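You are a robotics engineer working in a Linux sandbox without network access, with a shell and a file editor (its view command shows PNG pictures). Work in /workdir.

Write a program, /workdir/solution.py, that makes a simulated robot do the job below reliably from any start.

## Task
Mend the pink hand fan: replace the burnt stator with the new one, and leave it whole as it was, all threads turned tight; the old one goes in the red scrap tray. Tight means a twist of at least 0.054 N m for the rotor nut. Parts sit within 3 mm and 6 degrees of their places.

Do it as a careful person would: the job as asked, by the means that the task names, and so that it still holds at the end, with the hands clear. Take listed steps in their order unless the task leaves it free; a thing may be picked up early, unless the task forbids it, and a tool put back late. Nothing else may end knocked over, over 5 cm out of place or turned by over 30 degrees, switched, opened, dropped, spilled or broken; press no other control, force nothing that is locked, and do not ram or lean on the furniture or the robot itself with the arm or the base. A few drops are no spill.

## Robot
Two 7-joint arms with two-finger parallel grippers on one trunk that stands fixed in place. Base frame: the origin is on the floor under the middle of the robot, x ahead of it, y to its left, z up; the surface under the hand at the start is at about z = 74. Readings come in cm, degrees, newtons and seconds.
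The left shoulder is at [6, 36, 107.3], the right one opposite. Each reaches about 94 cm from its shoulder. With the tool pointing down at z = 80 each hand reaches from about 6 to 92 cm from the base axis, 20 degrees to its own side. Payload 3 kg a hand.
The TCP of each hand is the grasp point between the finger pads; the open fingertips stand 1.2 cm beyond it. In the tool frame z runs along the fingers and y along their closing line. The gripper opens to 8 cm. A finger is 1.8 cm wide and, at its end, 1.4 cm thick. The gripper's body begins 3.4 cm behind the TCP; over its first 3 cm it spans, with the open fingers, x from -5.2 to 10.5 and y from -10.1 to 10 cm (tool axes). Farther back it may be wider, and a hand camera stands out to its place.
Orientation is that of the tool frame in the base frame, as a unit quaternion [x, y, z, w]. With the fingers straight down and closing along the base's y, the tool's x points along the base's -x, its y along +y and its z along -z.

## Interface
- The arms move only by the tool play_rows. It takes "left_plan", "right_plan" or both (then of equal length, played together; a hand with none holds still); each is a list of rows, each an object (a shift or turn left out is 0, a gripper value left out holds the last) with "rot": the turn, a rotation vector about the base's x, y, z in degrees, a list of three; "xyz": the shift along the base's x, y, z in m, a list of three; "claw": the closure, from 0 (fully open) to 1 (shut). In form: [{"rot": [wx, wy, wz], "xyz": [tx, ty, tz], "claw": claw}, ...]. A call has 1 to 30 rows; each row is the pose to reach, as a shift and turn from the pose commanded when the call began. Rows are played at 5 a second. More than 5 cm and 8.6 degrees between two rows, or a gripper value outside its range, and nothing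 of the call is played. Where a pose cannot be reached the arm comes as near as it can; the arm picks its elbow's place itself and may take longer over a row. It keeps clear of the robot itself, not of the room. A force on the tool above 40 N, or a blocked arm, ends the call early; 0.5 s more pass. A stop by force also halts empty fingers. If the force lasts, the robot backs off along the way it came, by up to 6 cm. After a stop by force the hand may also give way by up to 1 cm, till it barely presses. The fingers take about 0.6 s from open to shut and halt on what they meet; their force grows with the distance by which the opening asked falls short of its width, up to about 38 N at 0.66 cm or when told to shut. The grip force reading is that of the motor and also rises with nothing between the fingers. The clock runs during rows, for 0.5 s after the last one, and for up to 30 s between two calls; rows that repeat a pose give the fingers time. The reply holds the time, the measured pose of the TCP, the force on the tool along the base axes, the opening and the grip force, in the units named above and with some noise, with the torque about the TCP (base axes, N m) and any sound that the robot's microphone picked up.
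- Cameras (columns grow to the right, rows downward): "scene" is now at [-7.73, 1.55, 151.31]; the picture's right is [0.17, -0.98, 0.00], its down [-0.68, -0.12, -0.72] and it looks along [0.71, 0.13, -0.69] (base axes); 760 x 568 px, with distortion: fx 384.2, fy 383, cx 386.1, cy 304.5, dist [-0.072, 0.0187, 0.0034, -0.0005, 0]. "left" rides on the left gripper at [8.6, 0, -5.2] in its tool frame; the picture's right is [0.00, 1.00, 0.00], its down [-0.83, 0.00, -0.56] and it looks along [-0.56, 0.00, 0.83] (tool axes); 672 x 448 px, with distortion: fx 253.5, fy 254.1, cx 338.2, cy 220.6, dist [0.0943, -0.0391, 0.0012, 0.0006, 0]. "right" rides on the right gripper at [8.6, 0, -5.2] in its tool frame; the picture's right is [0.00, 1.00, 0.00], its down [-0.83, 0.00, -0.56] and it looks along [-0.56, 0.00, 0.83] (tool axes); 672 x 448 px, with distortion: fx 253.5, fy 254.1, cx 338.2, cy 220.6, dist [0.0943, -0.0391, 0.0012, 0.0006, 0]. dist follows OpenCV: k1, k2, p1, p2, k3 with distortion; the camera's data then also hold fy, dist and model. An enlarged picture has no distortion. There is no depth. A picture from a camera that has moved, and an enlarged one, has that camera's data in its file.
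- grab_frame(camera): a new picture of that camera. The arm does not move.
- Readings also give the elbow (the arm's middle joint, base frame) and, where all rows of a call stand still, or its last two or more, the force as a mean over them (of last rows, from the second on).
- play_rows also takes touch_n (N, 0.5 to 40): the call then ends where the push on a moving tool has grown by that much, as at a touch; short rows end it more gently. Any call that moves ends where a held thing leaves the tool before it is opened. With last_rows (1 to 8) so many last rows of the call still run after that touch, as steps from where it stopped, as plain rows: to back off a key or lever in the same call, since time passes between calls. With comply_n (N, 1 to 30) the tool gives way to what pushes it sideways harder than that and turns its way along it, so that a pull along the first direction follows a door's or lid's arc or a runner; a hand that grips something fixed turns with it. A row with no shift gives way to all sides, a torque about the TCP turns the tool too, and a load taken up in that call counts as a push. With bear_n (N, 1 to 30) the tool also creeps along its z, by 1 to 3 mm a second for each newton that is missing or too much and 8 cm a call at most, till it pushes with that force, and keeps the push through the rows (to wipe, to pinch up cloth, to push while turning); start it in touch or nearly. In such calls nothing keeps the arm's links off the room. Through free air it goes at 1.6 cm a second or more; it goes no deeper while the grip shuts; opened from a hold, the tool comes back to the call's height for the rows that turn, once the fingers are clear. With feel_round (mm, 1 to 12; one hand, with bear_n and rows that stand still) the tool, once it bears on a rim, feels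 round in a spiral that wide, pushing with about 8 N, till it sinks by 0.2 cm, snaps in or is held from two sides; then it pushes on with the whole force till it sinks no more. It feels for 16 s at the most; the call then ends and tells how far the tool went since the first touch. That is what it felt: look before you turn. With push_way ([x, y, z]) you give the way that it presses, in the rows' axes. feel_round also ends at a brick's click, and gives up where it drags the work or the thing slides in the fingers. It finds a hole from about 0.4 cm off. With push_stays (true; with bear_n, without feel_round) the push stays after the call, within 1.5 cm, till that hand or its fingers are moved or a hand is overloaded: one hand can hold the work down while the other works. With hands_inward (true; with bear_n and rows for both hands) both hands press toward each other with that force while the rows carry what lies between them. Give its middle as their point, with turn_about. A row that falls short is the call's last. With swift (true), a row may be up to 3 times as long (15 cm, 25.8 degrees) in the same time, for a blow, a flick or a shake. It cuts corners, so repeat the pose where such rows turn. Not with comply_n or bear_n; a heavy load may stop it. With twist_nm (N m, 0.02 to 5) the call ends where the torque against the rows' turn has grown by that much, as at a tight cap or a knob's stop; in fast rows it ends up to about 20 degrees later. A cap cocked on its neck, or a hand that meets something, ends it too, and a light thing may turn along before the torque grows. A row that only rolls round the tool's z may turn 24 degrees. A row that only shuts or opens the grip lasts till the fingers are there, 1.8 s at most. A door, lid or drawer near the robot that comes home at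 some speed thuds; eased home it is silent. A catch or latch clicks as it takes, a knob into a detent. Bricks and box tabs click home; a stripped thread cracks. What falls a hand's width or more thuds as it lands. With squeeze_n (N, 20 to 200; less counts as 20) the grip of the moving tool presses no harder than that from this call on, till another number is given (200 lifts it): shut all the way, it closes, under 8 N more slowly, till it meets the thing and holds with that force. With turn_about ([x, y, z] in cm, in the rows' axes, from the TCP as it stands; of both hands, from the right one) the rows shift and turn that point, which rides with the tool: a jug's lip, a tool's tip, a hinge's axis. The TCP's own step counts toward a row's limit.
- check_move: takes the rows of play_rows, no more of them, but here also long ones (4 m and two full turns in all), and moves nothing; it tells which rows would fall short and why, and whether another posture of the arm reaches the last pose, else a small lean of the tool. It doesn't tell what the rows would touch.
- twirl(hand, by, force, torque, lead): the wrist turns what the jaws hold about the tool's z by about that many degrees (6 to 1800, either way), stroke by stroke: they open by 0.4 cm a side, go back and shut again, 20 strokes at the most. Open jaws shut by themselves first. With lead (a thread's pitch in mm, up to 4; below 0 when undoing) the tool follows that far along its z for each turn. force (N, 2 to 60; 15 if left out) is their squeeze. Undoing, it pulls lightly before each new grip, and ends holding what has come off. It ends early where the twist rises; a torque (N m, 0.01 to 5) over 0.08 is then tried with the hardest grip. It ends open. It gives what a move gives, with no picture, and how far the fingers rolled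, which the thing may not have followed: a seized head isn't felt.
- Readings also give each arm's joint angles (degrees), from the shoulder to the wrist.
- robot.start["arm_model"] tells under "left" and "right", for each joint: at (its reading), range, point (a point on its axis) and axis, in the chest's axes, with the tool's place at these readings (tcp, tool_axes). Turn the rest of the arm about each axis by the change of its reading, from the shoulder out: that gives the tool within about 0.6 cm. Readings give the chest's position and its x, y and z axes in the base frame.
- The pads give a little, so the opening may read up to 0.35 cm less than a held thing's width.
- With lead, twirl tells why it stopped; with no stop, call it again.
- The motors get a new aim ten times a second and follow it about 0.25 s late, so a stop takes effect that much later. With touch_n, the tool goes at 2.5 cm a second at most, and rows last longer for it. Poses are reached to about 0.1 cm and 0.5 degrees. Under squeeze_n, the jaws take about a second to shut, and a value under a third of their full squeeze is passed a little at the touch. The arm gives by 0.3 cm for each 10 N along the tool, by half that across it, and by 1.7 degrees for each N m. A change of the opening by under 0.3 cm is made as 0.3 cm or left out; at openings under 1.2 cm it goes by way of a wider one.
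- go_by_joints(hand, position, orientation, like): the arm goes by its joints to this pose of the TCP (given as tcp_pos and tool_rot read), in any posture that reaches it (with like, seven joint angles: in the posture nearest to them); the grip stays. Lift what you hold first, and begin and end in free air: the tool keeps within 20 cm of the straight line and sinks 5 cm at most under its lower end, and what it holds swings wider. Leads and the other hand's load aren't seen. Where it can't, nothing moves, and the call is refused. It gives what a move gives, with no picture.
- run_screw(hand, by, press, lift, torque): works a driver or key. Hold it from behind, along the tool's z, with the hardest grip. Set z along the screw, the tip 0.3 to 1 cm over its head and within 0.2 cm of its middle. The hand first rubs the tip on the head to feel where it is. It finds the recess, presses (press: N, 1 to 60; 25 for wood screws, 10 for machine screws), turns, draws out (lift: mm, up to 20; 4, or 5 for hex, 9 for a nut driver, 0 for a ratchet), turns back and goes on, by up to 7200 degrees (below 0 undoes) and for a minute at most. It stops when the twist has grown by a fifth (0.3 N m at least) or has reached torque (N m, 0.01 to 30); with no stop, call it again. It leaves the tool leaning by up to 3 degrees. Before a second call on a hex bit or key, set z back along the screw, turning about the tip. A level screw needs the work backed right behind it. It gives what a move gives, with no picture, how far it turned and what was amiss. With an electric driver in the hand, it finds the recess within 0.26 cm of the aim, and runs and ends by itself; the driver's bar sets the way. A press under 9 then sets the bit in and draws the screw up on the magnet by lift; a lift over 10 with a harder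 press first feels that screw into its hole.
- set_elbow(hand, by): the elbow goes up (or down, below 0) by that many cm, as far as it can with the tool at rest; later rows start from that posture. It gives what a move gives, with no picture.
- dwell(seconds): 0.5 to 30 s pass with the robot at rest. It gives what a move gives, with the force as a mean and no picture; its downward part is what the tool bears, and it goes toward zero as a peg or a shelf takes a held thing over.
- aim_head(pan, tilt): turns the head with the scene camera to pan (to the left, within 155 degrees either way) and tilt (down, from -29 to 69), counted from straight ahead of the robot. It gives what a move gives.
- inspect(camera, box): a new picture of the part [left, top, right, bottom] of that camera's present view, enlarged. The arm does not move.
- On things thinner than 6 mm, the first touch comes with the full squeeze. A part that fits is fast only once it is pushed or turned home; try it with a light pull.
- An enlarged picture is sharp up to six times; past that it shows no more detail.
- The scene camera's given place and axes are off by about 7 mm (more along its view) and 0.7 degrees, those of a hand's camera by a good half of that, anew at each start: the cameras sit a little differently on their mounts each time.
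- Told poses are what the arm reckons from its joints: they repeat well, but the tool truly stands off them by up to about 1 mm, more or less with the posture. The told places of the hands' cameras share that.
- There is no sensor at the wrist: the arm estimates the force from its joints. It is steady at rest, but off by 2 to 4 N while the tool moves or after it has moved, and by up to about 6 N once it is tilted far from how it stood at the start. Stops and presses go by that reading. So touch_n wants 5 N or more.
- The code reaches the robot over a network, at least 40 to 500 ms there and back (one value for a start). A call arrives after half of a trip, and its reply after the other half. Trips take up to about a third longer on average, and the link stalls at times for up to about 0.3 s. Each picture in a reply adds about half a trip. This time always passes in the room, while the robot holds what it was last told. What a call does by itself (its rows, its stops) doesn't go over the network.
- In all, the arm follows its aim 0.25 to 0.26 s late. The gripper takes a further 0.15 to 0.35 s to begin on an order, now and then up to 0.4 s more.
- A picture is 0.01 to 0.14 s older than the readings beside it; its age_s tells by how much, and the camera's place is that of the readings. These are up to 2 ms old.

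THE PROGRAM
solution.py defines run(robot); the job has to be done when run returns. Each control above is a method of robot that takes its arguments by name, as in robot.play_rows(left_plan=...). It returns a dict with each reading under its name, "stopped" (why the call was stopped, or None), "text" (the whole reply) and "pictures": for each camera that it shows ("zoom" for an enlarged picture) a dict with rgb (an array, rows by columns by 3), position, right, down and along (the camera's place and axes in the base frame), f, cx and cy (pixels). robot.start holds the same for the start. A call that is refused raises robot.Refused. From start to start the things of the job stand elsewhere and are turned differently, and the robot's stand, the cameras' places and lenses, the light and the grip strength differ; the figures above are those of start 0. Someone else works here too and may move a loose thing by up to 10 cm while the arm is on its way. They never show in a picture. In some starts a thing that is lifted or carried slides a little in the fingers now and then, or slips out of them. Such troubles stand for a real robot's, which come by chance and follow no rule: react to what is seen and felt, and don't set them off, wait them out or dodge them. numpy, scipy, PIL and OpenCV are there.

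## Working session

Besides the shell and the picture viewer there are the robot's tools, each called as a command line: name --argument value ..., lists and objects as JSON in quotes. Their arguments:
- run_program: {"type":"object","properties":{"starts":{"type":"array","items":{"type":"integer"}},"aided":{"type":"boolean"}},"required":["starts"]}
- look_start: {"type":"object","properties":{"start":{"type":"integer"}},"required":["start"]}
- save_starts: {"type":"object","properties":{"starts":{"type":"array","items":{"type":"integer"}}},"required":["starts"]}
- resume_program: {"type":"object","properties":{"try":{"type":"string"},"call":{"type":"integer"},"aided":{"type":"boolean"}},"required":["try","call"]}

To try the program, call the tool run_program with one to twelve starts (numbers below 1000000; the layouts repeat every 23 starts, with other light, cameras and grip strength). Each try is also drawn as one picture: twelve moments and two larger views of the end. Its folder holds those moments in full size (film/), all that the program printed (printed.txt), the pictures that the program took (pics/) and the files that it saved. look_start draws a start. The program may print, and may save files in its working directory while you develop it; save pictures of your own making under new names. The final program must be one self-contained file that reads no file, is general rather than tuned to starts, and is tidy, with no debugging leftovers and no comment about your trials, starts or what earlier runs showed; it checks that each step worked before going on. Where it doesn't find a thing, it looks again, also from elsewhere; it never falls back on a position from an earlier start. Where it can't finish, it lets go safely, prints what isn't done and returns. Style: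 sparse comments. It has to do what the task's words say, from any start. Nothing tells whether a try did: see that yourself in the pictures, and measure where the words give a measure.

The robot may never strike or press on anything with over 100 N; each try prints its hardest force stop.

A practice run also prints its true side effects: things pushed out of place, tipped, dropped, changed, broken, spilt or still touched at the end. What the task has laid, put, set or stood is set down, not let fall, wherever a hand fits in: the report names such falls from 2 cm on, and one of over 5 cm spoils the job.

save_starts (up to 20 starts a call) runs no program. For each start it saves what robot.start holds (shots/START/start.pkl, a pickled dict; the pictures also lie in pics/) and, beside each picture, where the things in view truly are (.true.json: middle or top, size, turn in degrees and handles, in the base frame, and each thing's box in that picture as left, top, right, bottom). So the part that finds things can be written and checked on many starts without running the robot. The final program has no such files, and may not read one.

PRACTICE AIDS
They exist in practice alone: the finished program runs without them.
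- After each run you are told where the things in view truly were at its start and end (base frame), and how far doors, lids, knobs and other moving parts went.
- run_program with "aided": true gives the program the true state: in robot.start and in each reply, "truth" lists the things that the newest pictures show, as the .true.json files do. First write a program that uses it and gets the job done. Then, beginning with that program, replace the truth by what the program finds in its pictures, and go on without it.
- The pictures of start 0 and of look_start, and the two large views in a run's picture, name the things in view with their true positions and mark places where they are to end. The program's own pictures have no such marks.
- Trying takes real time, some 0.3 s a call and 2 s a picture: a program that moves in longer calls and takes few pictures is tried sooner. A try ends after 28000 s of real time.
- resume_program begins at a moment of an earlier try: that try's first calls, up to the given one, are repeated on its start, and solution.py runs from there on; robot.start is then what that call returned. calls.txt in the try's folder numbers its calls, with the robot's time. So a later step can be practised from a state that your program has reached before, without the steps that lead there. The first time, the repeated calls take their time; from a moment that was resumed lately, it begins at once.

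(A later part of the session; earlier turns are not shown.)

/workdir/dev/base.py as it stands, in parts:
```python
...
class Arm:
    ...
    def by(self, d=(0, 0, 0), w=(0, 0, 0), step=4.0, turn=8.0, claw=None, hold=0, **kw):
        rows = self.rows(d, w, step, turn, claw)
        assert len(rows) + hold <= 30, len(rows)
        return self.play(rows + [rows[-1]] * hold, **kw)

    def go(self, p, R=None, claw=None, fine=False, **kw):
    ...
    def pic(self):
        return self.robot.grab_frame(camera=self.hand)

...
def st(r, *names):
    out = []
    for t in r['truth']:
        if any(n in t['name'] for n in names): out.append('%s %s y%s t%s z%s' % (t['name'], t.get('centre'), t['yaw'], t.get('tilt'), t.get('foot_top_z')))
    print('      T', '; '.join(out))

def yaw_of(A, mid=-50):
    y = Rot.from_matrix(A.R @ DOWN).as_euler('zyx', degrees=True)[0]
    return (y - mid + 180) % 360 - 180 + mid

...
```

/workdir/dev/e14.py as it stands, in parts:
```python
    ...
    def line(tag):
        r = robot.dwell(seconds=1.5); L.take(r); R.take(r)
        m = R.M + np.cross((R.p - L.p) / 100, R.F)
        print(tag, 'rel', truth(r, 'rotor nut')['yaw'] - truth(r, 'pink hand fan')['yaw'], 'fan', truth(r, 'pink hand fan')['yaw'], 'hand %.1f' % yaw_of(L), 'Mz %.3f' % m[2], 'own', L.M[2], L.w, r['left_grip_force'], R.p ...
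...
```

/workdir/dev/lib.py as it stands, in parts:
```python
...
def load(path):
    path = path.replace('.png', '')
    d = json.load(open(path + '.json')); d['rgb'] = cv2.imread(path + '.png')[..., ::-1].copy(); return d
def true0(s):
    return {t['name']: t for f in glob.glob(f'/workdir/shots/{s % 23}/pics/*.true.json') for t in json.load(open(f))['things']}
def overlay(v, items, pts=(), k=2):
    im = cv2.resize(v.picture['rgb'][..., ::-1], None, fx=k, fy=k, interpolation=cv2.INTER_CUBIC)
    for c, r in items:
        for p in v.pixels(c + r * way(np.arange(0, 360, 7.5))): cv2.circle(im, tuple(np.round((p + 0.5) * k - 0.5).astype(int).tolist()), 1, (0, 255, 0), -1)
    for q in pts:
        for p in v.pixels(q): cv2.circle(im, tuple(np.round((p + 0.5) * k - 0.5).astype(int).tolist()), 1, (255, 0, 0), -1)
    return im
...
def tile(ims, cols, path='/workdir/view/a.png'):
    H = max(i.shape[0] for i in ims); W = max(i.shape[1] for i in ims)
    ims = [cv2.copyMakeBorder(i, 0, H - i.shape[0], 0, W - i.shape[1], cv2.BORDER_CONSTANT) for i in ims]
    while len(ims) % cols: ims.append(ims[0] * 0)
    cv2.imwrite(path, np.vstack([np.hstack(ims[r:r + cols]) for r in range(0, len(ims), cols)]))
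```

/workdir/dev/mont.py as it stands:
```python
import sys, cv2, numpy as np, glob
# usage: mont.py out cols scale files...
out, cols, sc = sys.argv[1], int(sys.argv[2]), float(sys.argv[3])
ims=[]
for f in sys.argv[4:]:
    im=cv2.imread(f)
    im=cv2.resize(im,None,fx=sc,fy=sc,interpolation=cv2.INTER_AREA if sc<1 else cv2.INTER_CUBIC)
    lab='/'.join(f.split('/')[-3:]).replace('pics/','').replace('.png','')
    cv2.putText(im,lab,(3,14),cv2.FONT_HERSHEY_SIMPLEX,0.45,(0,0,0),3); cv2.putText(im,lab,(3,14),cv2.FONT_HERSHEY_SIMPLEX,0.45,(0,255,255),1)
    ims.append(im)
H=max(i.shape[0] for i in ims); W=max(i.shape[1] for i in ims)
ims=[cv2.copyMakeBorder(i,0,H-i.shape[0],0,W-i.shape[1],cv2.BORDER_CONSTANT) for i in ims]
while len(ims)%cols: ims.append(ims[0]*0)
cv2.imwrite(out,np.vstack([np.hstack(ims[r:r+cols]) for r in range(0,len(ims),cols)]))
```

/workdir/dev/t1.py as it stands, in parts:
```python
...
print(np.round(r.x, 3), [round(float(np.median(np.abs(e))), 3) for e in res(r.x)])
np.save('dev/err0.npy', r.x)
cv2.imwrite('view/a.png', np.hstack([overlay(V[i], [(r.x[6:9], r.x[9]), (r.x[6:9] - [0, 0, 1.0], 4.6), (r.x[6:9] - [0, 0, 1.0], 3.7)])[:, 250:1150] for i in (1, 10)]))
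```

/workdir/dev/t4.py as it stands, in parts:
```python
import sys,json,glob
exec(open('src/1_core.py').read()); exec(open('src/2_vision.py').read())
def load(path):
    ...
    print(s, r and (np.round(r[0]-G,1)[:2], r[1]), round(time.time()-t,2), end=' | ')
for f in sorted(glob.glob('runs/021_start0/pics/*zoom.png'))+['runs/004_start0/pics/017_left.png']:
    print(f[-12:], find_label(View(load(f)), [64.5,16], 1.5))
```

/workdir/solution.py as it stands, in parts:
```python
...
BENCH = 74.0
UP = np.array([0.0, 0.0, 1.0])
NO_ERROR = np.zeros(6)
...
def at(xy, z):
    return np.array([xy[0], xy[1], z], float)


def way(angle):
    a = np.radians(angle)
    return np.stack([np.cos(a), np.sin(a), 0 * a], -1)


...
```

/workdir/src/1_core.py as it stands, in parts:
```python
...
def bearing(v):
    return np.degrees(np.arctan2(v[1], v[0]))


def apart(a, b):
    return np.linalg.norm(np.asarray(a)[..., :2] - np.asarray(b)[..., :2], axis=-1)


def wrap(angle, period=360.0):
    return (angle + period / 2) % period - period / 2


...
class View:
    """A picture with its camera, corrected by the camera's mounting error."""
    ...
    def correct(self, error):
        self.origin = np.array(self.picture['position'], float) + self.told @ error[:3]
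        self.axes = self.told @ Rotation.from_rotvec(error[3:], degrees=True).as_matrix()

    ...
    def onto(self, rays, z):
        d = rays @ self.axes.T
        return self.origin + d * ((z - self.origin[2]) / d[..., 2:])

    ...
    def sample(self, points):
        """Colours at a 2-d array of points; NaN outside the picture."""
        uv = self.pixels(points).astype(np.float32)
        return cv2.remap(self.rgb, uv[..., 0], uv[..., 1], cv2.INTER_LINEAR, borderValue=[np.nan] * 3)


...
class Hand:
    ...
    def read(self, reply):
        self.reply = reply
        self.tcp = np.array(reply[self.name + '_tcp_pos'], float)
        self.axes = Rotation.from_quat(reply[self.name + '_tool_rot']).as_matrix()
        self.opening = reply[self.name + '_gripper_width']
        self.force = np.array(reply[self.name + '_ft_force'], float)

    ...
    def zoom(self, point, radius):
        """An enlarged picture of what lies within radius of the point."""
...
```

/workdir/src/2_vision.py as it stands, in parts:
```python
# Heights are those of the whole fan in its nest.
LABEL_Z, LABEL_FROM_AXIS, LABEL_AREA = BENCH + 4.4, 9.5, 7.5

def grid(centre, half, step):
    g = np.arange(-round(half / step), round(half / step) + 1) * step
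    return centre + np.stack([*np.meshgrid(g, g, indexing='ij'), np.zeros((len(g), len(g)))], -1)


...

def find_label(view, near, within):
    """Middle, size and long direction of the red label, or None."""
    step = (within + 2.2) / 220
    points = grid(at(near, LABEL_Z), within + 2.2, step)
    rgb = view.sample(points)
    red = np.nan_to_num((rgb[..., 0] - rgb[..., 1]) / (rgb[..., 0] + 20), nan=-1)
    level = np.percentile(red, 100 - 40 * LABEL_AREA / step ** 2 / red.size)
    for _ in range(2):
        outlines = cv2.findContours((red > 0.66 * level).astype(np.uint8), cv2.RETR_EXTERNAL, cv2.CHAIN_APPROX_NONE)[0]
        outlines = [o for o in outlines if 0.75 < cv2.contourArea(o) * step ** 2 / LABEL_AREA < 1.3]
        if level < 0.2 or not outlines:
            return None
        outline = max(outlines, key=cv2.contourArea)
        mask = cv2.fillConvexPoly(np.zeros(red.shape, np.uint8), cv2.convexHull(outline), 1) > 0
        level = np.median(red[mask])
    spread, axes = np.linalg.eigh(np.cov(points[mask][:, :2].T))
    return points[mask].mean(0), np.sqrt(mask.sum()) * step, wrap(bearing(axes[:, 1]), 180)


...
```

```bash
cd /workdir; python3 - <<'E'
s=open('src/2_vision.py').read()
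s=s[:s.index("def find_label")]
s=s.replace("LABEL_Z, LABEL_FROM_AXIS, LABEL_AREA = BENCH + 4.4, 9.5, 7.5","LABEL_Z, LABEL_FROM_AXIS = BENCH + 4.4, 9.5")
s+='''def circle(radius, height=0.0, seen=(0, 180), step=0, count=72, gaps=()):
    """Edge points of a level circle: x, y, z, the normal's bearing, the range of its angles to the
    line of sight in which it shows (0 is the far side), and the sign of the outward step in brightness."""
    bearings = np.arange(count) * 360 / count
    if gaps:
        period, width = gaps
        bearings = bearings[np.abs(wrap(bearings, period)) > width / 2]
    return np.array([[*(radius * way(b))[:2], height, b, *seen, step] for b in bearings])


def rectangle(length, width):
    return np.array([[*(a / 2 * way(b) + t * c * way(b + 90))[:2], 0, b, 0, 180, 0]
                     for b, a, c in ((0, length, width), (90, width, length), (180, length, width), (270, width, length))
                     for t in np.linspace(-0.45, 0.45, 20)])


def facing(outline, view, centre, turn):
    """Offsets, normals and brightness steps of the edge points that show in this view."""
    angle = np.abs(wrap(outline[:, 3] + turn - bearing(centre - view.origin)))
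    shown = outline[(angle >= outline[:, 4]) & (angle <= outline[:, 5])]
    return Rotation.from_euler('z', turn, degrees=True).apply(shown[:, :3]), way(shown[:, 3] + turn), shown[:, 6]


def search(view, outline, near, within, turns, step):
    """The best match of the outline on a level grid around near: score, centre and turn."""
    k = int(within / step)
    half = (k + 2) * step + np.linalg.norm(outline[:, :2], axis=1).max()
    slopes = {}
    for height in set(outline[:, 2]):
        plan = np.log(view.sample(grid(near + height * UP, half, step)) + 20)
        slopes[height] = [np.nan_to_num(gaussian_filter(plan, (1, 1, 0), order=o)) * 12 for o in ((1, 0, 0), (0, 1, 0))]
    best = (-1, near, 0)
    for turn in turns:
        offsets, normals, signs = facing(outline, view, near, turn)
        total = 0
        for offset, (nx, ny, _), sign in zip(offsets, normals, signs):
            i, j = round(half / step) + np.round(offset[:2] / step).astype(int)
            dx, dy = (s[i - k:i + k + 1, j - k:j + k + 1] for s in slopes[min(slopes, key=lambda h: abs(h - offset[2]))])
            across, along = dx * nx + dy * ny, dy * nx - dx * ny
            strength = np.maximum(sign * across.mean(2), 0) if sign else np.abs(across).max(2)
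            total = total + np.tanh(strength) - 0.7 * np.tanh(np.abs(along).max(2))
        i, j = np.unravel_index(total.argmax(), total.shape)
        if total.max() / len(signs) > best[0]:
            best = (total.max() / len(signs), near + step * np.array([i - k, j - k, 0]), turn)
    return best


def trace(view, points, normals, signs, reach):
    """The picture's edges next to the points, along their normals, and which of them were found."""
    step = np.linalg.norm(points.mean(0) - view.origin) / view.focal[0] / 2
    shifts = np.arange(-int(reach / step) - 6, int(reach / step) + 7) * step
    tangents = np.cross(UP, normals)
    profiles = np.mean([view.sample((points + t * step * tangents)[:, None] + shifts[:, None] * normals[:, None])
                        for t in (-4, -2, 0, 2, 4)], axis=0)
    slope = np.nan_to_num(gaussian_filter1d(profiles, 1.6, axis=1, order=1, mode='nearest'))
    strength = np.linalg.norm(slope, axis=2) * (signs[:, None] * slope.sum(2) >= 0)
    before, here, after = strength[:, :-2], strength[:, 1:-1], strength[:, 2:]
    nearness = np.exp(-(shifts[1:-1] / reach) ** 2) * (np.abs(shifts[1:-1]) <= reach)
    merit = ((here > before) & (here >= after) & (here > 0.6)) * np.sqrt(here) * nearness
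    best = np.arange(len(points)), merit.argmax(1)
    fraction = 0.5 * (before - after)[best] / np.minimum((before - 2 * here + after)[best], -1e-6)
    return points + normals * (shifts[1:-1][best[1]] + np.clip(fraction, -1, 1) * step)[:, None], merit[best] > 0


class Sighting:
    """Where an outline lies in a view. Its height is taken from its size as far as depth (cm) allows."""

    def __init__(self, view, outline, near, within, depth=0.02, turns=(0,), step=0.03):
        self.view, near = view, np.array(near, float)
        sight = (near - view.origin) / (near - view.origin)[2]
        size = np.linalg.norm(outline[:, :2], axis=1).max()
        rung = 2 * step * (view.origin - near)[2] / size
        lifts = np.arange(-int(depth / rung + 0.5), int(depth / rung + 0.5) + 1) * rung
        self.score, self.centre, self.turn = max(
            (search(view, outline, near + lift * sight, within, turns, step) for lift in lifts), key=lambda m: m[0])
        self.share = 0.0
        for reach in (3 * step, 2 * step, 1.3 * step):
            offsets, normals, signs = facing(outline, view, self.centre, self.turn)
            edges, found = trace(view, self.centre + offsets, normals, signs, reach)
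            if found.sum() < 8:
                return
            rays, offsets, normals = view.rays(edges[found]), offsets[found], normals[found]

            def misfit(x):
                shift = view.onto(rays, x[2] + offsets[:, 2:]) - x[:3] - offsets - np.radians(x[3]) * np.cross(UP, offsets)
                return np.r_[(shift * normals).sum(1) / (step / 3), 3 * (x[2] - near[2]) / depth, x[3] / 5]

            fit = least_squares(misfit, np.r_[self.centre, 0], loss=robust_but_for(2))
            self.centre, self.turn = fit.x[:3], self.turn + fit.x[3]
            self.share = (np.abs(fit.fun[:-2]) < 1.5).sum() / len(signs)


def robust_but_for(last):
    """Cauchy loss for least_squares that leaves the last residuals, the priors, squared."""
    def loss(z):
        rho = np.array([np.log1p(z), 1 / (1 + z), -1 / (1 + z) ** 2])
        rho[:, -last:] = [z[-last:], np.ones(last), np.zeros(last)]
        return rho
    return loss


LABEL = rectangle(3.0, 2.1)
'''
open('src/2_vision.py','w').write(s)
E
cat > dev/t5.py <<'E'
exec(open('dev/lib.py').read())
for s in (0,3,13,17,19):
    G=np.array(true0(s)['front guard']['centre']); L=at(G-[9.5,0,0],LABEL_Z)
    V=[View(load(f)) for f in sorted(glob.glob(f'runs/023_start{s}/pics/*zoom.png'))[:6]]
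    t=time.time(); S=[Sighting(V[0],LABEL,L+[2,-2,0],5,depth=1.5,turns=(-4,0,4),step=0.07)]; t=time.time()-t
    S+=[Sighting(v,LABEL,L,1.8,depth=1.5,step=0.04) for v in V[1:]]
    print(s,round(t,1)); print(np.array([np.r_[(a.centre-L),a.turn,a.score,a.share] for a in S]).T)
    rays=[a.view.rays(a.centre) for a in S]
    def mis(x):
        out=[x[:3]/0.6,x[3:6]/0.4]
        for v,r in zip(V[1:],rays[1:]):
            v.correct(x[:6]); q=v.rays(at(x[6:8],LABEL_Z)); d=q-r*x[8]; u=r/np.linalg.norm(r)
            out.append((d-0.7*u*(u@d))/0.015)
        return np.concatenate(out)
    f=least_squares(mis,np.r_[NO_ERROR,L[:2],1]); print(f.x[:6],f.x[6:8]-G[:2],f.x[8],np.abs(f.fun[6:]).max()*0.015); np.save(f'dev/err{s}.npy',f.x[:6])
E
python3 dev/t5.py
```

```text
0 1.5
[[-0.097 -0.082 -0.029 -0.097 -0.606 -0.591]
 [ 0.259  0.232  0.186 -0.324 -0.24  -0.304]
 [-0.793 -0.762 -0.737 -0.718 -0.747 -0.734]
 [-0.247 -0.23  -0.322 -0.375 -0.144 -0.149]
 [ 0.919  0.945  0.932  0.665  0.931  0.944]
 [ 1.     1.     1.     1.     1.     1.   ]]
[-0.161  0.133 -0.72  -0.199 -0.281 -0.173] [-9.827 -0.034] 0.9971126255379297 0.015509872744169253
3 1.5
[[-0.64  -0.659 -0.633 -0.15  -0.014 -0.054]
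 [-0.191 -0.192 -0.156 -0.283  0.189  0.213]
 [ 0.701  0.736  0.74   0.763  0.739  0.725]
 [-0.343 -0.385 -0.374 -0.211 -0.328 -0.343]
 [ 0.913  0.956  0.943  0.835  0.951  0.95 ]
 [ 1.     1.     1.     1.     1.     1.   ]]
[ 0.152 -0.166  0.797 -0.004  0.146  0.09 ] [-9.838  0.016] 0.9989730462059196 0.018804619893725776
13 1.5
[[-0.401 -0.44  -0.315  0.255 -0.242 -0.106]
 [ 0.461  0.443  0.459  0.054 -0.537 -0.571]
 [ 0.276  0.427  0.383  0.455  0.359  0.346]
 [-0.186 -0.15  -0.151 -0.096  0.025 -0.136]
 [ 0.935  0.956  0.951  0.779  0.953  0.954]
 [ 1.     1.     1.     1.     1.     1.   ]]
[-0.484 -0.286  0.457 -0.602 -0.067  0.026] [-9.755 -0.051] 0.9953625771463258 0.021110089417898055
17 1.5
[[ 0.245  0.242  0.184 -0.205 -0.739 -0.707]
 [ 0.012  0.015 -0.017  0.501  0.101  0.069]
 [-0.463 -0.412 -0.399 -0.438 -0.487 -0.501]
 [-0.166 -0.182 -0.229 -0.189 -0.244 -0.176]
 [ 0.921  0.953  0.943  0.811  0.95   0.953]
 [ 1.     1.     1.     1.     1.     1.   ]]
[ 0.072 -0.104 -0.596  0.104 -0.121 -0.095] [-9.731  0.04 ] 0.9976299430643644 0.021822675850612677
19 1.5
[[ 0.461  0.425  0.398 -0.324 -0.905 -0.954]
 [-0.05  -0.026 -0.034 -0.574  0.168  0.108]
 [-0.455 -0.38  -0.387 -0.398 -0.432 -0.413]
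 [ 0.191  0.209  0.246  0.208  0.311  0.244]
 [ 0.912  0.959  0.945  0.691  0.943  0.941]
 [ 1.     1.     1.     1.     1.     1.   ]]
[ 0.119 -0.246 -0.732  0.278 -0.138 -0.119] [-9.743  0.053] 1.0015710069860835 0.01975642212658457
```

```bash
cd /workdir; cat > dev/t7.py <<'E'
exec(open('dev/lib.py').read())
err=np.load('dev/err0.npy')
def vote(files, c, r0, r1, z0, z1, res=0.01, px=1.5, label=''):
    R=np.arange(r0,r1,res); Z=np.arange(z1,z0,-res); acc=np.zeros((3,len(Z),len(R))); cnt=np.zeros(3)
    for f in files:
        v=View(load(f),err); away=bearing(at(c,0)-v.origin)
        for a in np.arange(0,360,6):
            P=at(c,0)+R[None,:,None]*way(a)+Z[:,None,None]*UP
            g=np.nan_to_num(gaussian_filter1d(np.log(v.sample(P)+20),1.2,axis=1,order=1))
            k=int(min(2,abs(wrap(a-away))//60)); acc[k]+=np.tanh(np.abs(g).max(2)*25); cnt[k]+=1
    im=np.clip(np.moveaxis(acc/cnt[:,None,None],0,-1)*300,0,255).astype(np.uint8)
    im=cv2.resize(im,None,fx=px,fy=px,interpolation=cv2.INTER_CUBIC)
    for r in np.arange(np.ceil(r0*5)/5,r1,0.2): x=int((r-r0)/res*px); cv2.line(im,(x,0),(x,6),(0,255,255)); cv2.putText(im,'%.1f'%r,(x-10,18),0,0.35,(0,255,255))
    for z in np.arange(np.ceil(z0*5)/5,z1,0.2): y=int((z1-z)/res*px); cv2.line(im,(0,y),(6,y),(0,255,255)); cv2.putText(im,'%.1f'%z,(8,y+4),0,0.35,(0,255,255))
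    cv2.putText(im,label,(60,im.shape[0]-8),0,0.5,(0,255,255))
    return im
if __name__=='__main__':
    g=sorted(glob.glob('runs/021_start0/pics/*zoom.png'))
    tile([vote(g,[73.98,15.97],3.3,4.9,78.6,80.2,px=4,label='ring'),vote(g,[73.98,15.97],1.0,1.9,79.4,81.0,px=4,label='cap')],2)
E
python3 dev/t7.py
```

```text
(no output)
```

View /workdir/view/a.png

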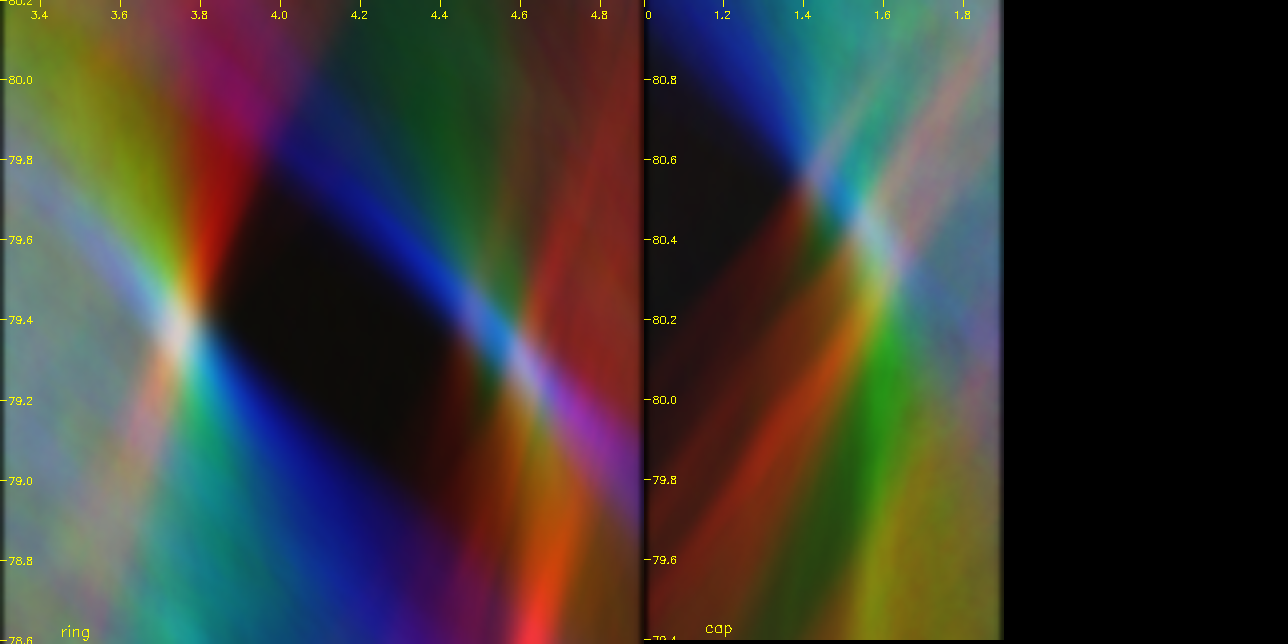

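```bash
cd /workdir; cat > dev/e18.py <<'E'
def run(robot):
    L = Arm(robot, 'left')
    st(L.r, 'nut', 'rotor', 'stator', 'guard', 'fan')
    def around(c, top, half, hs=(3.0, 9.0)):
        L.go([L.p[0], L.p[1], 87], quiet=True, claw=0.1)
        for k, yaw in enumerate((0, -90, -180)):
            for h in (hs if k % 2 == 0 else hs[::-1]):
                w = yaw - yaw_of(L)
                if abs(w) > 5: L.by(w=[0, 0, w], turn=20, quiet=True)
                if np.hypot(*(L.p[:2] - c)) > 2: L.go([c[0], c[1], L.p[2]], quiet=True)
                L.go([c[0], c[1], top + h], quiet=True)
                L.zoom([c[0], c[1], top - 0.3], half)
    r = L.pic()
    around([73.9, 16.05], 79.5, 5.2)
    st(L.r, 'nut', 'rotor', 'stator', 'guard', 'fan')
    around([74, 27.1], 75, 2.0)
    around([58, 28], 76, 4)
    around([55.9, 39.3], 75.1, 2.0)
    st(L.r, 'nut', 'rotor', 'stator', 'guard', 'fan')
E
cat dev/base.py dev/e18.py > solution.py; tail -3 runs/014_start0/calls.txt | cut -c1-200; grep -n "^160\|^ *160" runs/014_start0/calls.txt | cut -c1-200
```

```text
158 345.9 s play_rows
159 346.1 s inspect
160 346.2 s inspect
160:160 346.2 s inspect
```

resume_program --try "014_start0" --call 160 --aided true

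```text
start 0: the program ran to its end; ended at 403 s after 67 calls; force stops 0; side effects: none; picture: runs/024_start0/film.png
truly, at the start (base frame, cm): new stator middle [55.9, 39.3, 74.6], turned -10.0 degrees; white rotor middle [74.2, 16.0, 77.8], turned -90.0 degrees; front guard middle [74.0, 16.0, 79.6], turned -90.0 degrees; rework scrap top [72.0, -9.0, 74.4], turned -90.0 degrees; red scrap tray middle [72.0, -9.0, 75.5], turned -90.0 degrees; spare part peg middle [68.0, 33.0, 74.6], turned -90.0 degrees; pink hand fan middle [69.9, 16.0, 77.2], turned -90.0 degrees
truly, at the end (base frame, cm): new stator middle [55.9, 39.3, 74.6], turned -10.0 degrees; white rotor middle [58.2, 28.0, 75.0], turned -89.0 degrees; rotor nut middle [74.0, 27.1, 74.5], turned -29.0 degrees; front guard middle [70.0, 44.0, 75.0], turned -89.0 degrees; burnt stator middle [73.9, 16.1, 77.2], turned -89.0 degrees; rework scrap top [72.0, -9.0, 74.4], turned -90.0 degrees; spare part peg middle [68.0, 33.0, 74.6], turned -90.0 degrees; pink hand fan middle [69.8, 16.0, 77.2], turned -89.0 degrees; red scrap tray middle [72.0, -9.0, 75.5], turned -90.0 degrees; leaflet middle [94.7, 7.0, 87.3], turned -92.0 degrees
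      T new stator [55.9, 39.3, 74.6] y-10.0 t0 z[74.0, 75.1]; white rotor [58.2, 28.0, 75.0] y-89.0 t0 z[74.0, 76.0]; rotor nut [74.0, 27.1, 74.5] y-29.0 t0 z[74.0, 75.0]; front guard [70.0, 44.0, 75.0] y-89.0 t0 z[74.0, 75.9]; burnt stator [73.9, 16.1, 77.2] y-89.0 t0 z[76.6, 77.8]; pink hand fan [69.8, 16.0, 77.2] y-89.0 t0 z[74.8, 79.6]
      T new stator [55.9, 39.3, 74.6] y-10.0 t0 z[74.0, 75.1]; white rotor [58.2, 28.0, 75.0] y-89.0 t0 z[74.0, 76.0]; rotor nut [74.0, 27.1, 74.5] y-29.0 t0 z[74.0, 75.0]; front guard [70.0, 44.0, 75.0] y-89.0 t0 z[74.0, 75.9]; burnt stator [73.9, 16.1, 77.2] y-89.0 t0 z[76.6, 77.8]; pink hand fan [69.8, 16.0, 77.2] y-89.0 t0 z[74.8, 79.6]
      T new stator [55.9, 39.3, 74.6] y-10.0 t0 z[74.0, 75.1]; white rotor [58.2, 28.0, 75.0] y-89.0 t0 z[74.0, 76.0]; rotor nut [74.0, 27.1, 74.5] y-29.0 t0 z[74.0, 75.0]; front guard [70.0, 44.0, 75.0] y-89.0 t0 z[74.0, 75.9]; burnt stator [73.9, 16.1, 77.2] y-89.0 t0 z[76.6, 77.8]; pink hand fan [69.8, 16.0, 77.2] y-89.0 t0 z[74.8, 79.6]
```

```bash
cd /workdir; cat > dev/t8.py <<'E'
exec(open('dev/t7.py').read().split("if __name__")[0])
Z=sorted(glob.glob('runs/024_start0/pics/*zoom.png')); print(len(Z))
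def mid(files,outline,c,step,within=0.5):
    S=[Sighting(View(load(f),err),outline,c,within,step=step) for f in files]
    C=np.array([s.centre for s in S]); print(np.c_[C,[s.score for s in S],[s.share for s in S]].T); return np.median(C,0)[:2]
c=mid(Z[:6],circle(3.95),[73.9,16.05,79.1],0.04)
n=mid(Z[6:12],circle(0.76),[74,27.1,75.0],0.015)
r=mid(Z[12:18],np.r_[circle(0.28,count=24),circle(1.42)],[58,28,76.0],0.02)
s=mid(Z[18:24],np.r_[circle(0.42),circle(0.6)],[55.9,39.3,75.1],0.015)
tile([vote(Z[:6],c,3.6,4.9,78.4,79.6,px=3.5,label='rim'),vote(Z[6:12],n,0.4,1.3,74.2,75.4,px=3.5,label='nut'),vote(Z[12:18],r,0.1,1.8,75.3,76.5,px=3.5,label='rotor'),
 vote(Z[18:24],s,0.2,1.5,74.4,75.6,px=3.5,label='stator'),vote(Z[:6],c,0.0,0.8,78.9,80.1,px=3.5,label='shaft'),vote(Z[:6],c,0.2,1.6,77.0,78.2,px=3.5,label='burnt')],3)
E
python3 dev/t8.py; python3 dev/mont.py view/b.png 4 0.65 $(ls runs/024_start0/pics/*zoom.png | sed -n '1p;3p;7p;8p;10p;13p;15p;18p;19p;21p;22p;23p')
```

```text
25
[[74.38  73.674 73.71  73.883 73.872 74.042]
 [16.41  16.095 16.11  16.243 16.249 16.119]
 [79.1   79.12  79.108 79.105 79.126 79.135]
 [ 0.01   0.794  0.719  0.737  0.818  0.75 ]
 [ 0.     0.986  0.417  0.417  0.958  0.972]]
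[[74.135 73.881 73.963 74.036 74.04  74.031]
 [26.605 27.115 27.104 27.069 27.13  27.104]
 [75.    74.999 75.001 74.998 75.001 75.   ]
 [ 0.018  0.346  0.358  0.521  0.46   0.308]
 [ 0.     0.389  0.444  0.431  0.375  0.417]]
[[57.5   57.904 57.938 57.99  58.007 58.008]
 [27.5   28.017 28.058 28.04  28.03  28.019]
 [76.    75.995 75.99  75.987 75.991 75.978]
 [ 0.     0.499  0.399  0.64   0.572  0.464]
 [ 0.     0.417  0.531  0.75   0.49   0.625]]
[[55.405 55.778 55.862 55.919 55.925 55.937]
 [38.805 39.237 39.243 39.267 39.276 39.223]
 [75.1   75.106 75.092 75.089 75.081 75.084]
 [ 0.     0.78   0.806  0.826  0.805  0.788]
 [ 0.     0.389  0.562  0.715  0.535  0.576]]
```

View /workdir/view/a.png

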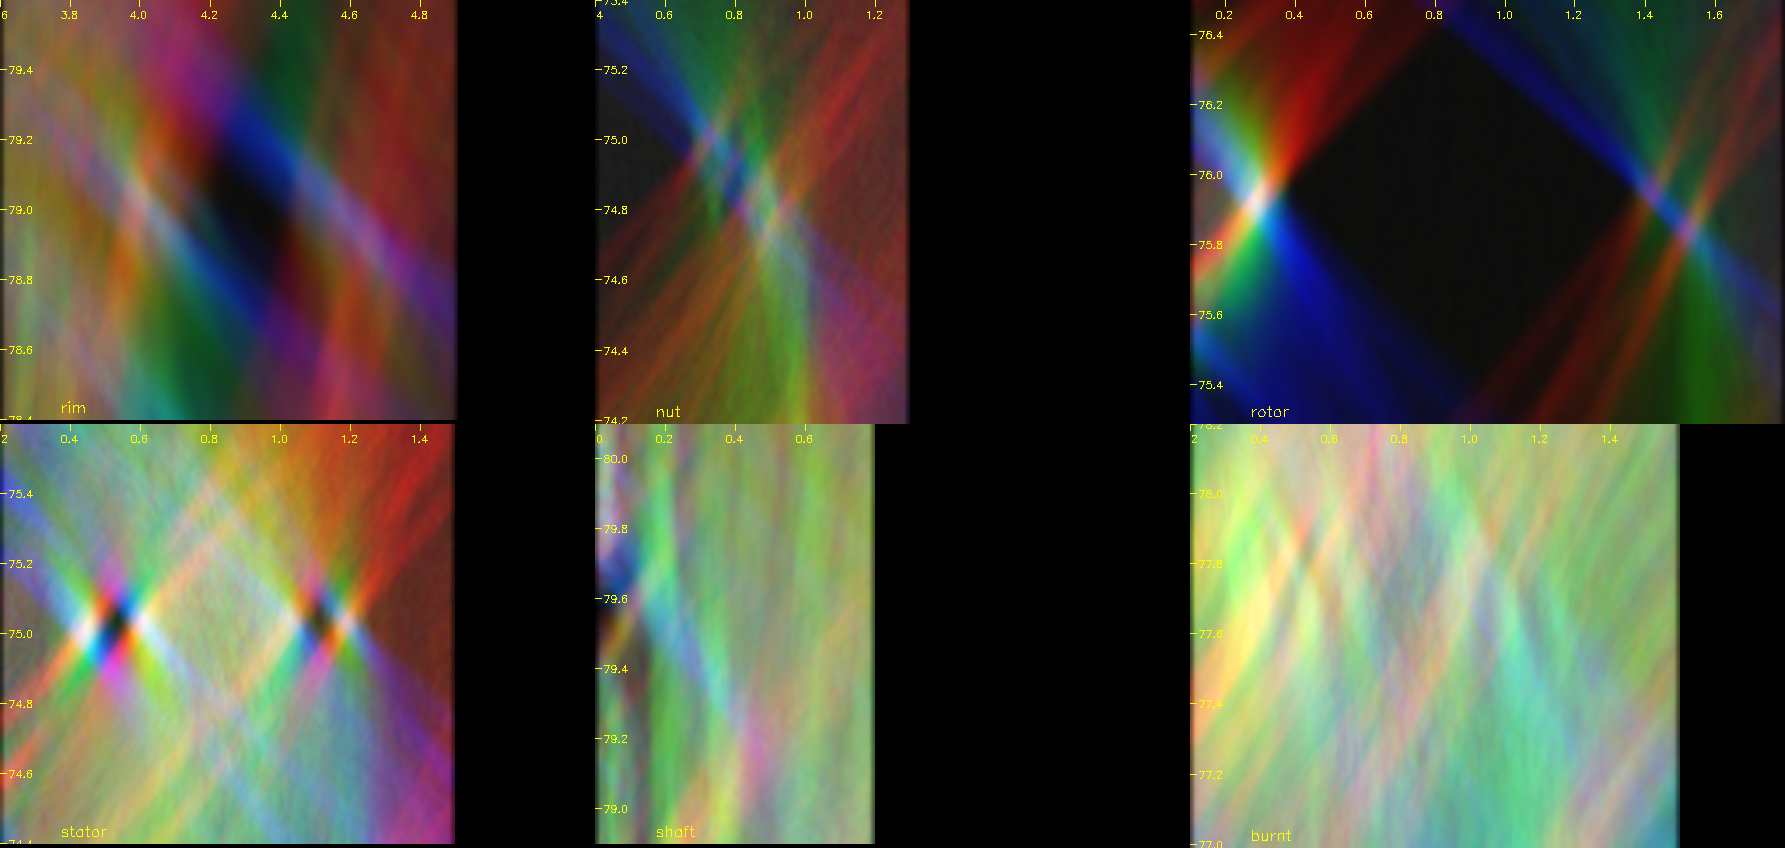

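View /workdir/view/b.png

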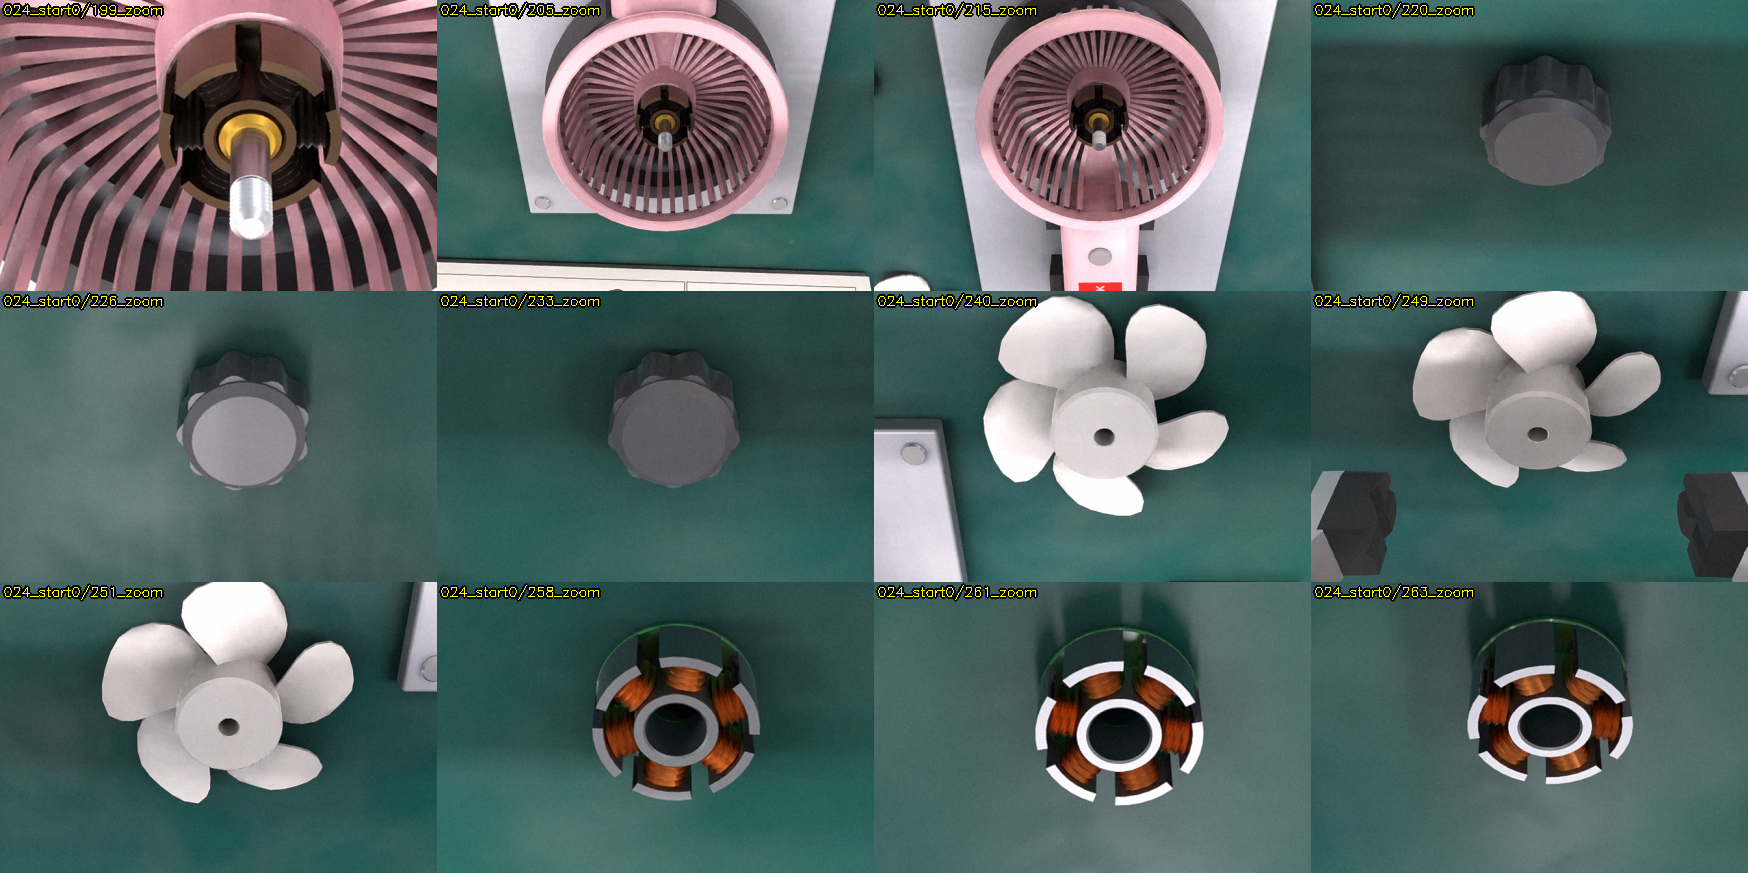

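```bash
cd /workdir; cat > dev/t9.py <<'E'
exec(open('dev/t7.py').read().split("if __name__")[0])
Z=sorted(glob.glob('runs/024_start0/pics/*zoom.png'))[1:]
def refine(name,files,c,cs,reach):
    V=[View(load(f),err) for f in files]; n=len(cs)
    x=np.r_[c,np.array([k[:2] for k in cs]).ravel(),np.zeros(2*len(V))]
    for it,re in enumerate((2.5*reach,1.6*reach,reach,reach,reach)):
        E=[]
        for i,v in enumerate(V):
            for j,k in enumerate(cs):
                cc=at(x[:2]+x[2+2*n+2*i:4+2*n+2*i],x[3+2*j]); o,nn,sg=facing(circle(x[2+2*j],0,k[2],k[3],count=120),v,cc,0)
                e,f=trace(v,cc+o,nn,sg,re); E.append((i,j,v.rays(e[f]),len(f)))
        def parts(x): return [apart(V[i].onto(r,x[3+2*j]),x[:2]+x[2+2*n+2*i:4+2*n+2*i])-x[2+2*j] for i,j,r,_ in E]
        x0=np.array([k[:2] for k in cs]).ravel()
        x=least_squares(lambda x:np.r_[np.concatenate(parts(x))/(reach/4),x[2+2*n:]/0.008,(x[2:2+2*n]-x0)/0.02],x,loss=robust_but_for(2*len(V)+2*n)).x
    P=parts(x); print(name,x[:2],'views',x[2+2*n:].round(2))
    for j in range(n): print('   r %.3f z %.3f'%tuple(x[2+2*j:4+2*j]),cs[j][2:],'inl',np.round([ (np.abs(p)<reach/2).sum()/e[3] for p,e in zip(P,E) if e[1]==j],2))
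    return [overlay(V[i],[(at(x[:2]+x[2+2*n+2*i:4+2*n+2*i],x[3+2*j]),x[2+2*j]) for j in range(n)])[60:860,250:1100] for i in (0,3)]
A=(0,180)
ims=refine('rim',Z[:6],[73.87,16.12],[(4.0,79.05,A,1),(4.45,79.08,A,0),(4.6,78.95,(0,100),0)],0.05)
ims+=refine('nut',Z[6:12],[74.02,27.11],[(0.72,75.0,A,0),(0.87,74.85,A,0)],0.025)
refine('rotor',Z[12:18],[57.98,28.03],[(0.3,75.92,A,1),(1.42,75.94,A,0),(1.53,75.84,A,0)],0.03)
refine('stator',Z[18:24],[55.9,39.25],[(0.45,75.03,A,1),(0.6,75.03,A,-1),(1.04,75.03,A,1),(1.2,75.03,A,-1)],0.025)
refine('burnt',Z[:6],[73.87,16.12],[(0.45,77.7,A,1),(0.6,77.7,A,-1),(1.04,77.7,A,1),(1.2,77.7,A,-1)],0.04)
refine('guard',sorted(glob.glob('runs/021_start0/pics/*zoom.png')),[73.98,15.97],[(3.77,79.4,A,1),(4.6,79.3,(0,100),0),(1.42,80.56,A,0),(1.55,80.43,A,0)],0.05)
tile(ims[:2],2)
E
python3 dev/t9.py
```

```text
rim [73.853 16.108] views [-0.02 -0.01 -0.01  0.01  0.    0.01  0.02 -0.02  0.01  0.01 -0.   -0.01]
   r 4.030 z 78.952 ((0, 180), 1) inl [0.98 0.98 1.   0.98 0.98 0.97]
   r 4.511 z 79.014 ((0, 180), 0) inl [0.84 0.74 0.9  0.8  0.78 0.68]
   r 4.526 z 79.000 ((0, 100), 0) inl [0.92 0.79 0.8  0.97 0.85 0.76]
nut [74.002 27.093] views [-0.   -0.    0.01  0.01  0.   -0.01  0.    0.01 -0.   -0.02 -0.02  0.  ]
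   r 0.726 z 75.000 ((0, 180), 0) inl [0.31 0.39 1.   0.98 0.9  0.92]
   r 0.868 z 74.860 ((0, 180), 0) inl [0.38 0.39 0.93 0.92 0.98 0.92]
rotor [57.984 28.021] views [-0.01 -0.01 -0.01  0.04  0.01 -0.    0.02 -0.03 -0.01 -0.    0.01  0.01]
   r 0.284 z 75.916 ((0, 180), 1) inl [1.   1.   1.   0.72 1.   1.  ]
   r 1.419 z 75.947 ((0, 180), 0) inl [0.8  0.83 0.87 0.83 0.92 0.77]
   r 1.521 z 75.847 ((0, 180), 0) inl [0.84 0.74 0.68 0.84 0.72 0.84]
stator [55.901 39.231] views [-0.02  0.01  0.    0.01  0.02 -0.    0.03 -0.01 -0.02 -0.01 -0.    0.  ]
   r 0.436 z 74.996 ((0, 180), 1) inl [1.   0.98 0.77 0.88 0.97 0.94]
   r 0.599 z 75.029 ((0, 180), -1) inl [1.   1.   1.   1.   0.98 1.  ]
   r 1.031 z 75.033 ((0, 180), 1) inl [0.86 0.83 0.82 0.82 0.85 0.86]
   r 1.182 z 75.033 ((0, 180), -1) inl [0.82 0.82 0.83 0.81 0.82 0.82]
burnt [73.86  16.102] views [-0.01 -0.01 -0.01  0.02  0.    0.01  0.02 -0.03  0.01  0.01 -0.   -0.  ]
   r 0.473 z 77.705 ((0, 180), 1) inl [0.82 0.83 0.9  0.86 0.79 0.88]
   r 0.601 z 77.706 ((0, 180), -1) inl [0.89 0.88 0.92 0.86 0.83 0.82]
   r 1.026 z 77.708 ((0, 180), 1) inl [0.83 0.76 0.79 0.86 0.76 0.77]
   r 1.181 z 77.711 ((0, 180), -1) inl [0.32 0.3  0.42 0.46 0.15 0.25]
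guard [73.946 15.967] views [-0.    0.02  0.01  0.02 -0.02 -0.01 -0.03  0.01  0.01  0.    0.02 -0.02 -0.   -0.01 -0.    0.02 -0.01  0.01  0.01  0.03  0.02 -0.03  0.03  0.01 -0.02 -0.04 -0.01 -0.01]
   r 3.750 z 79.373 ((0, 180), 1) inl [0.82 0.77 0.79 0.84 0.82 0.77 0.75 0.77 0.79 0.78 0.82 0.86 0.59 0.8 ]
   r 4.589 z 79.307 ((0, 100), 0) inl [0.94 0.84 0.73 0.93 0.94 0.98 0.87 0.82 0.97 0.85 0.92 0.76 0.7  0.86]
   r 1.427 z 80.553 ((0, 180), 0) inl [0.9  0.75 0.88 0.69 0.89 0.91 0.86 0.8  0.9  0.78 0.95 0.88 0.81 0.87]
   r 1.550 z 80.434 ((0, 180), 0) inl [0.85 0.85 0.87 0.83 0.76 0.8  0.81 0.87 0.88 0.83 0.92 0.86 0.74 0.81]
```

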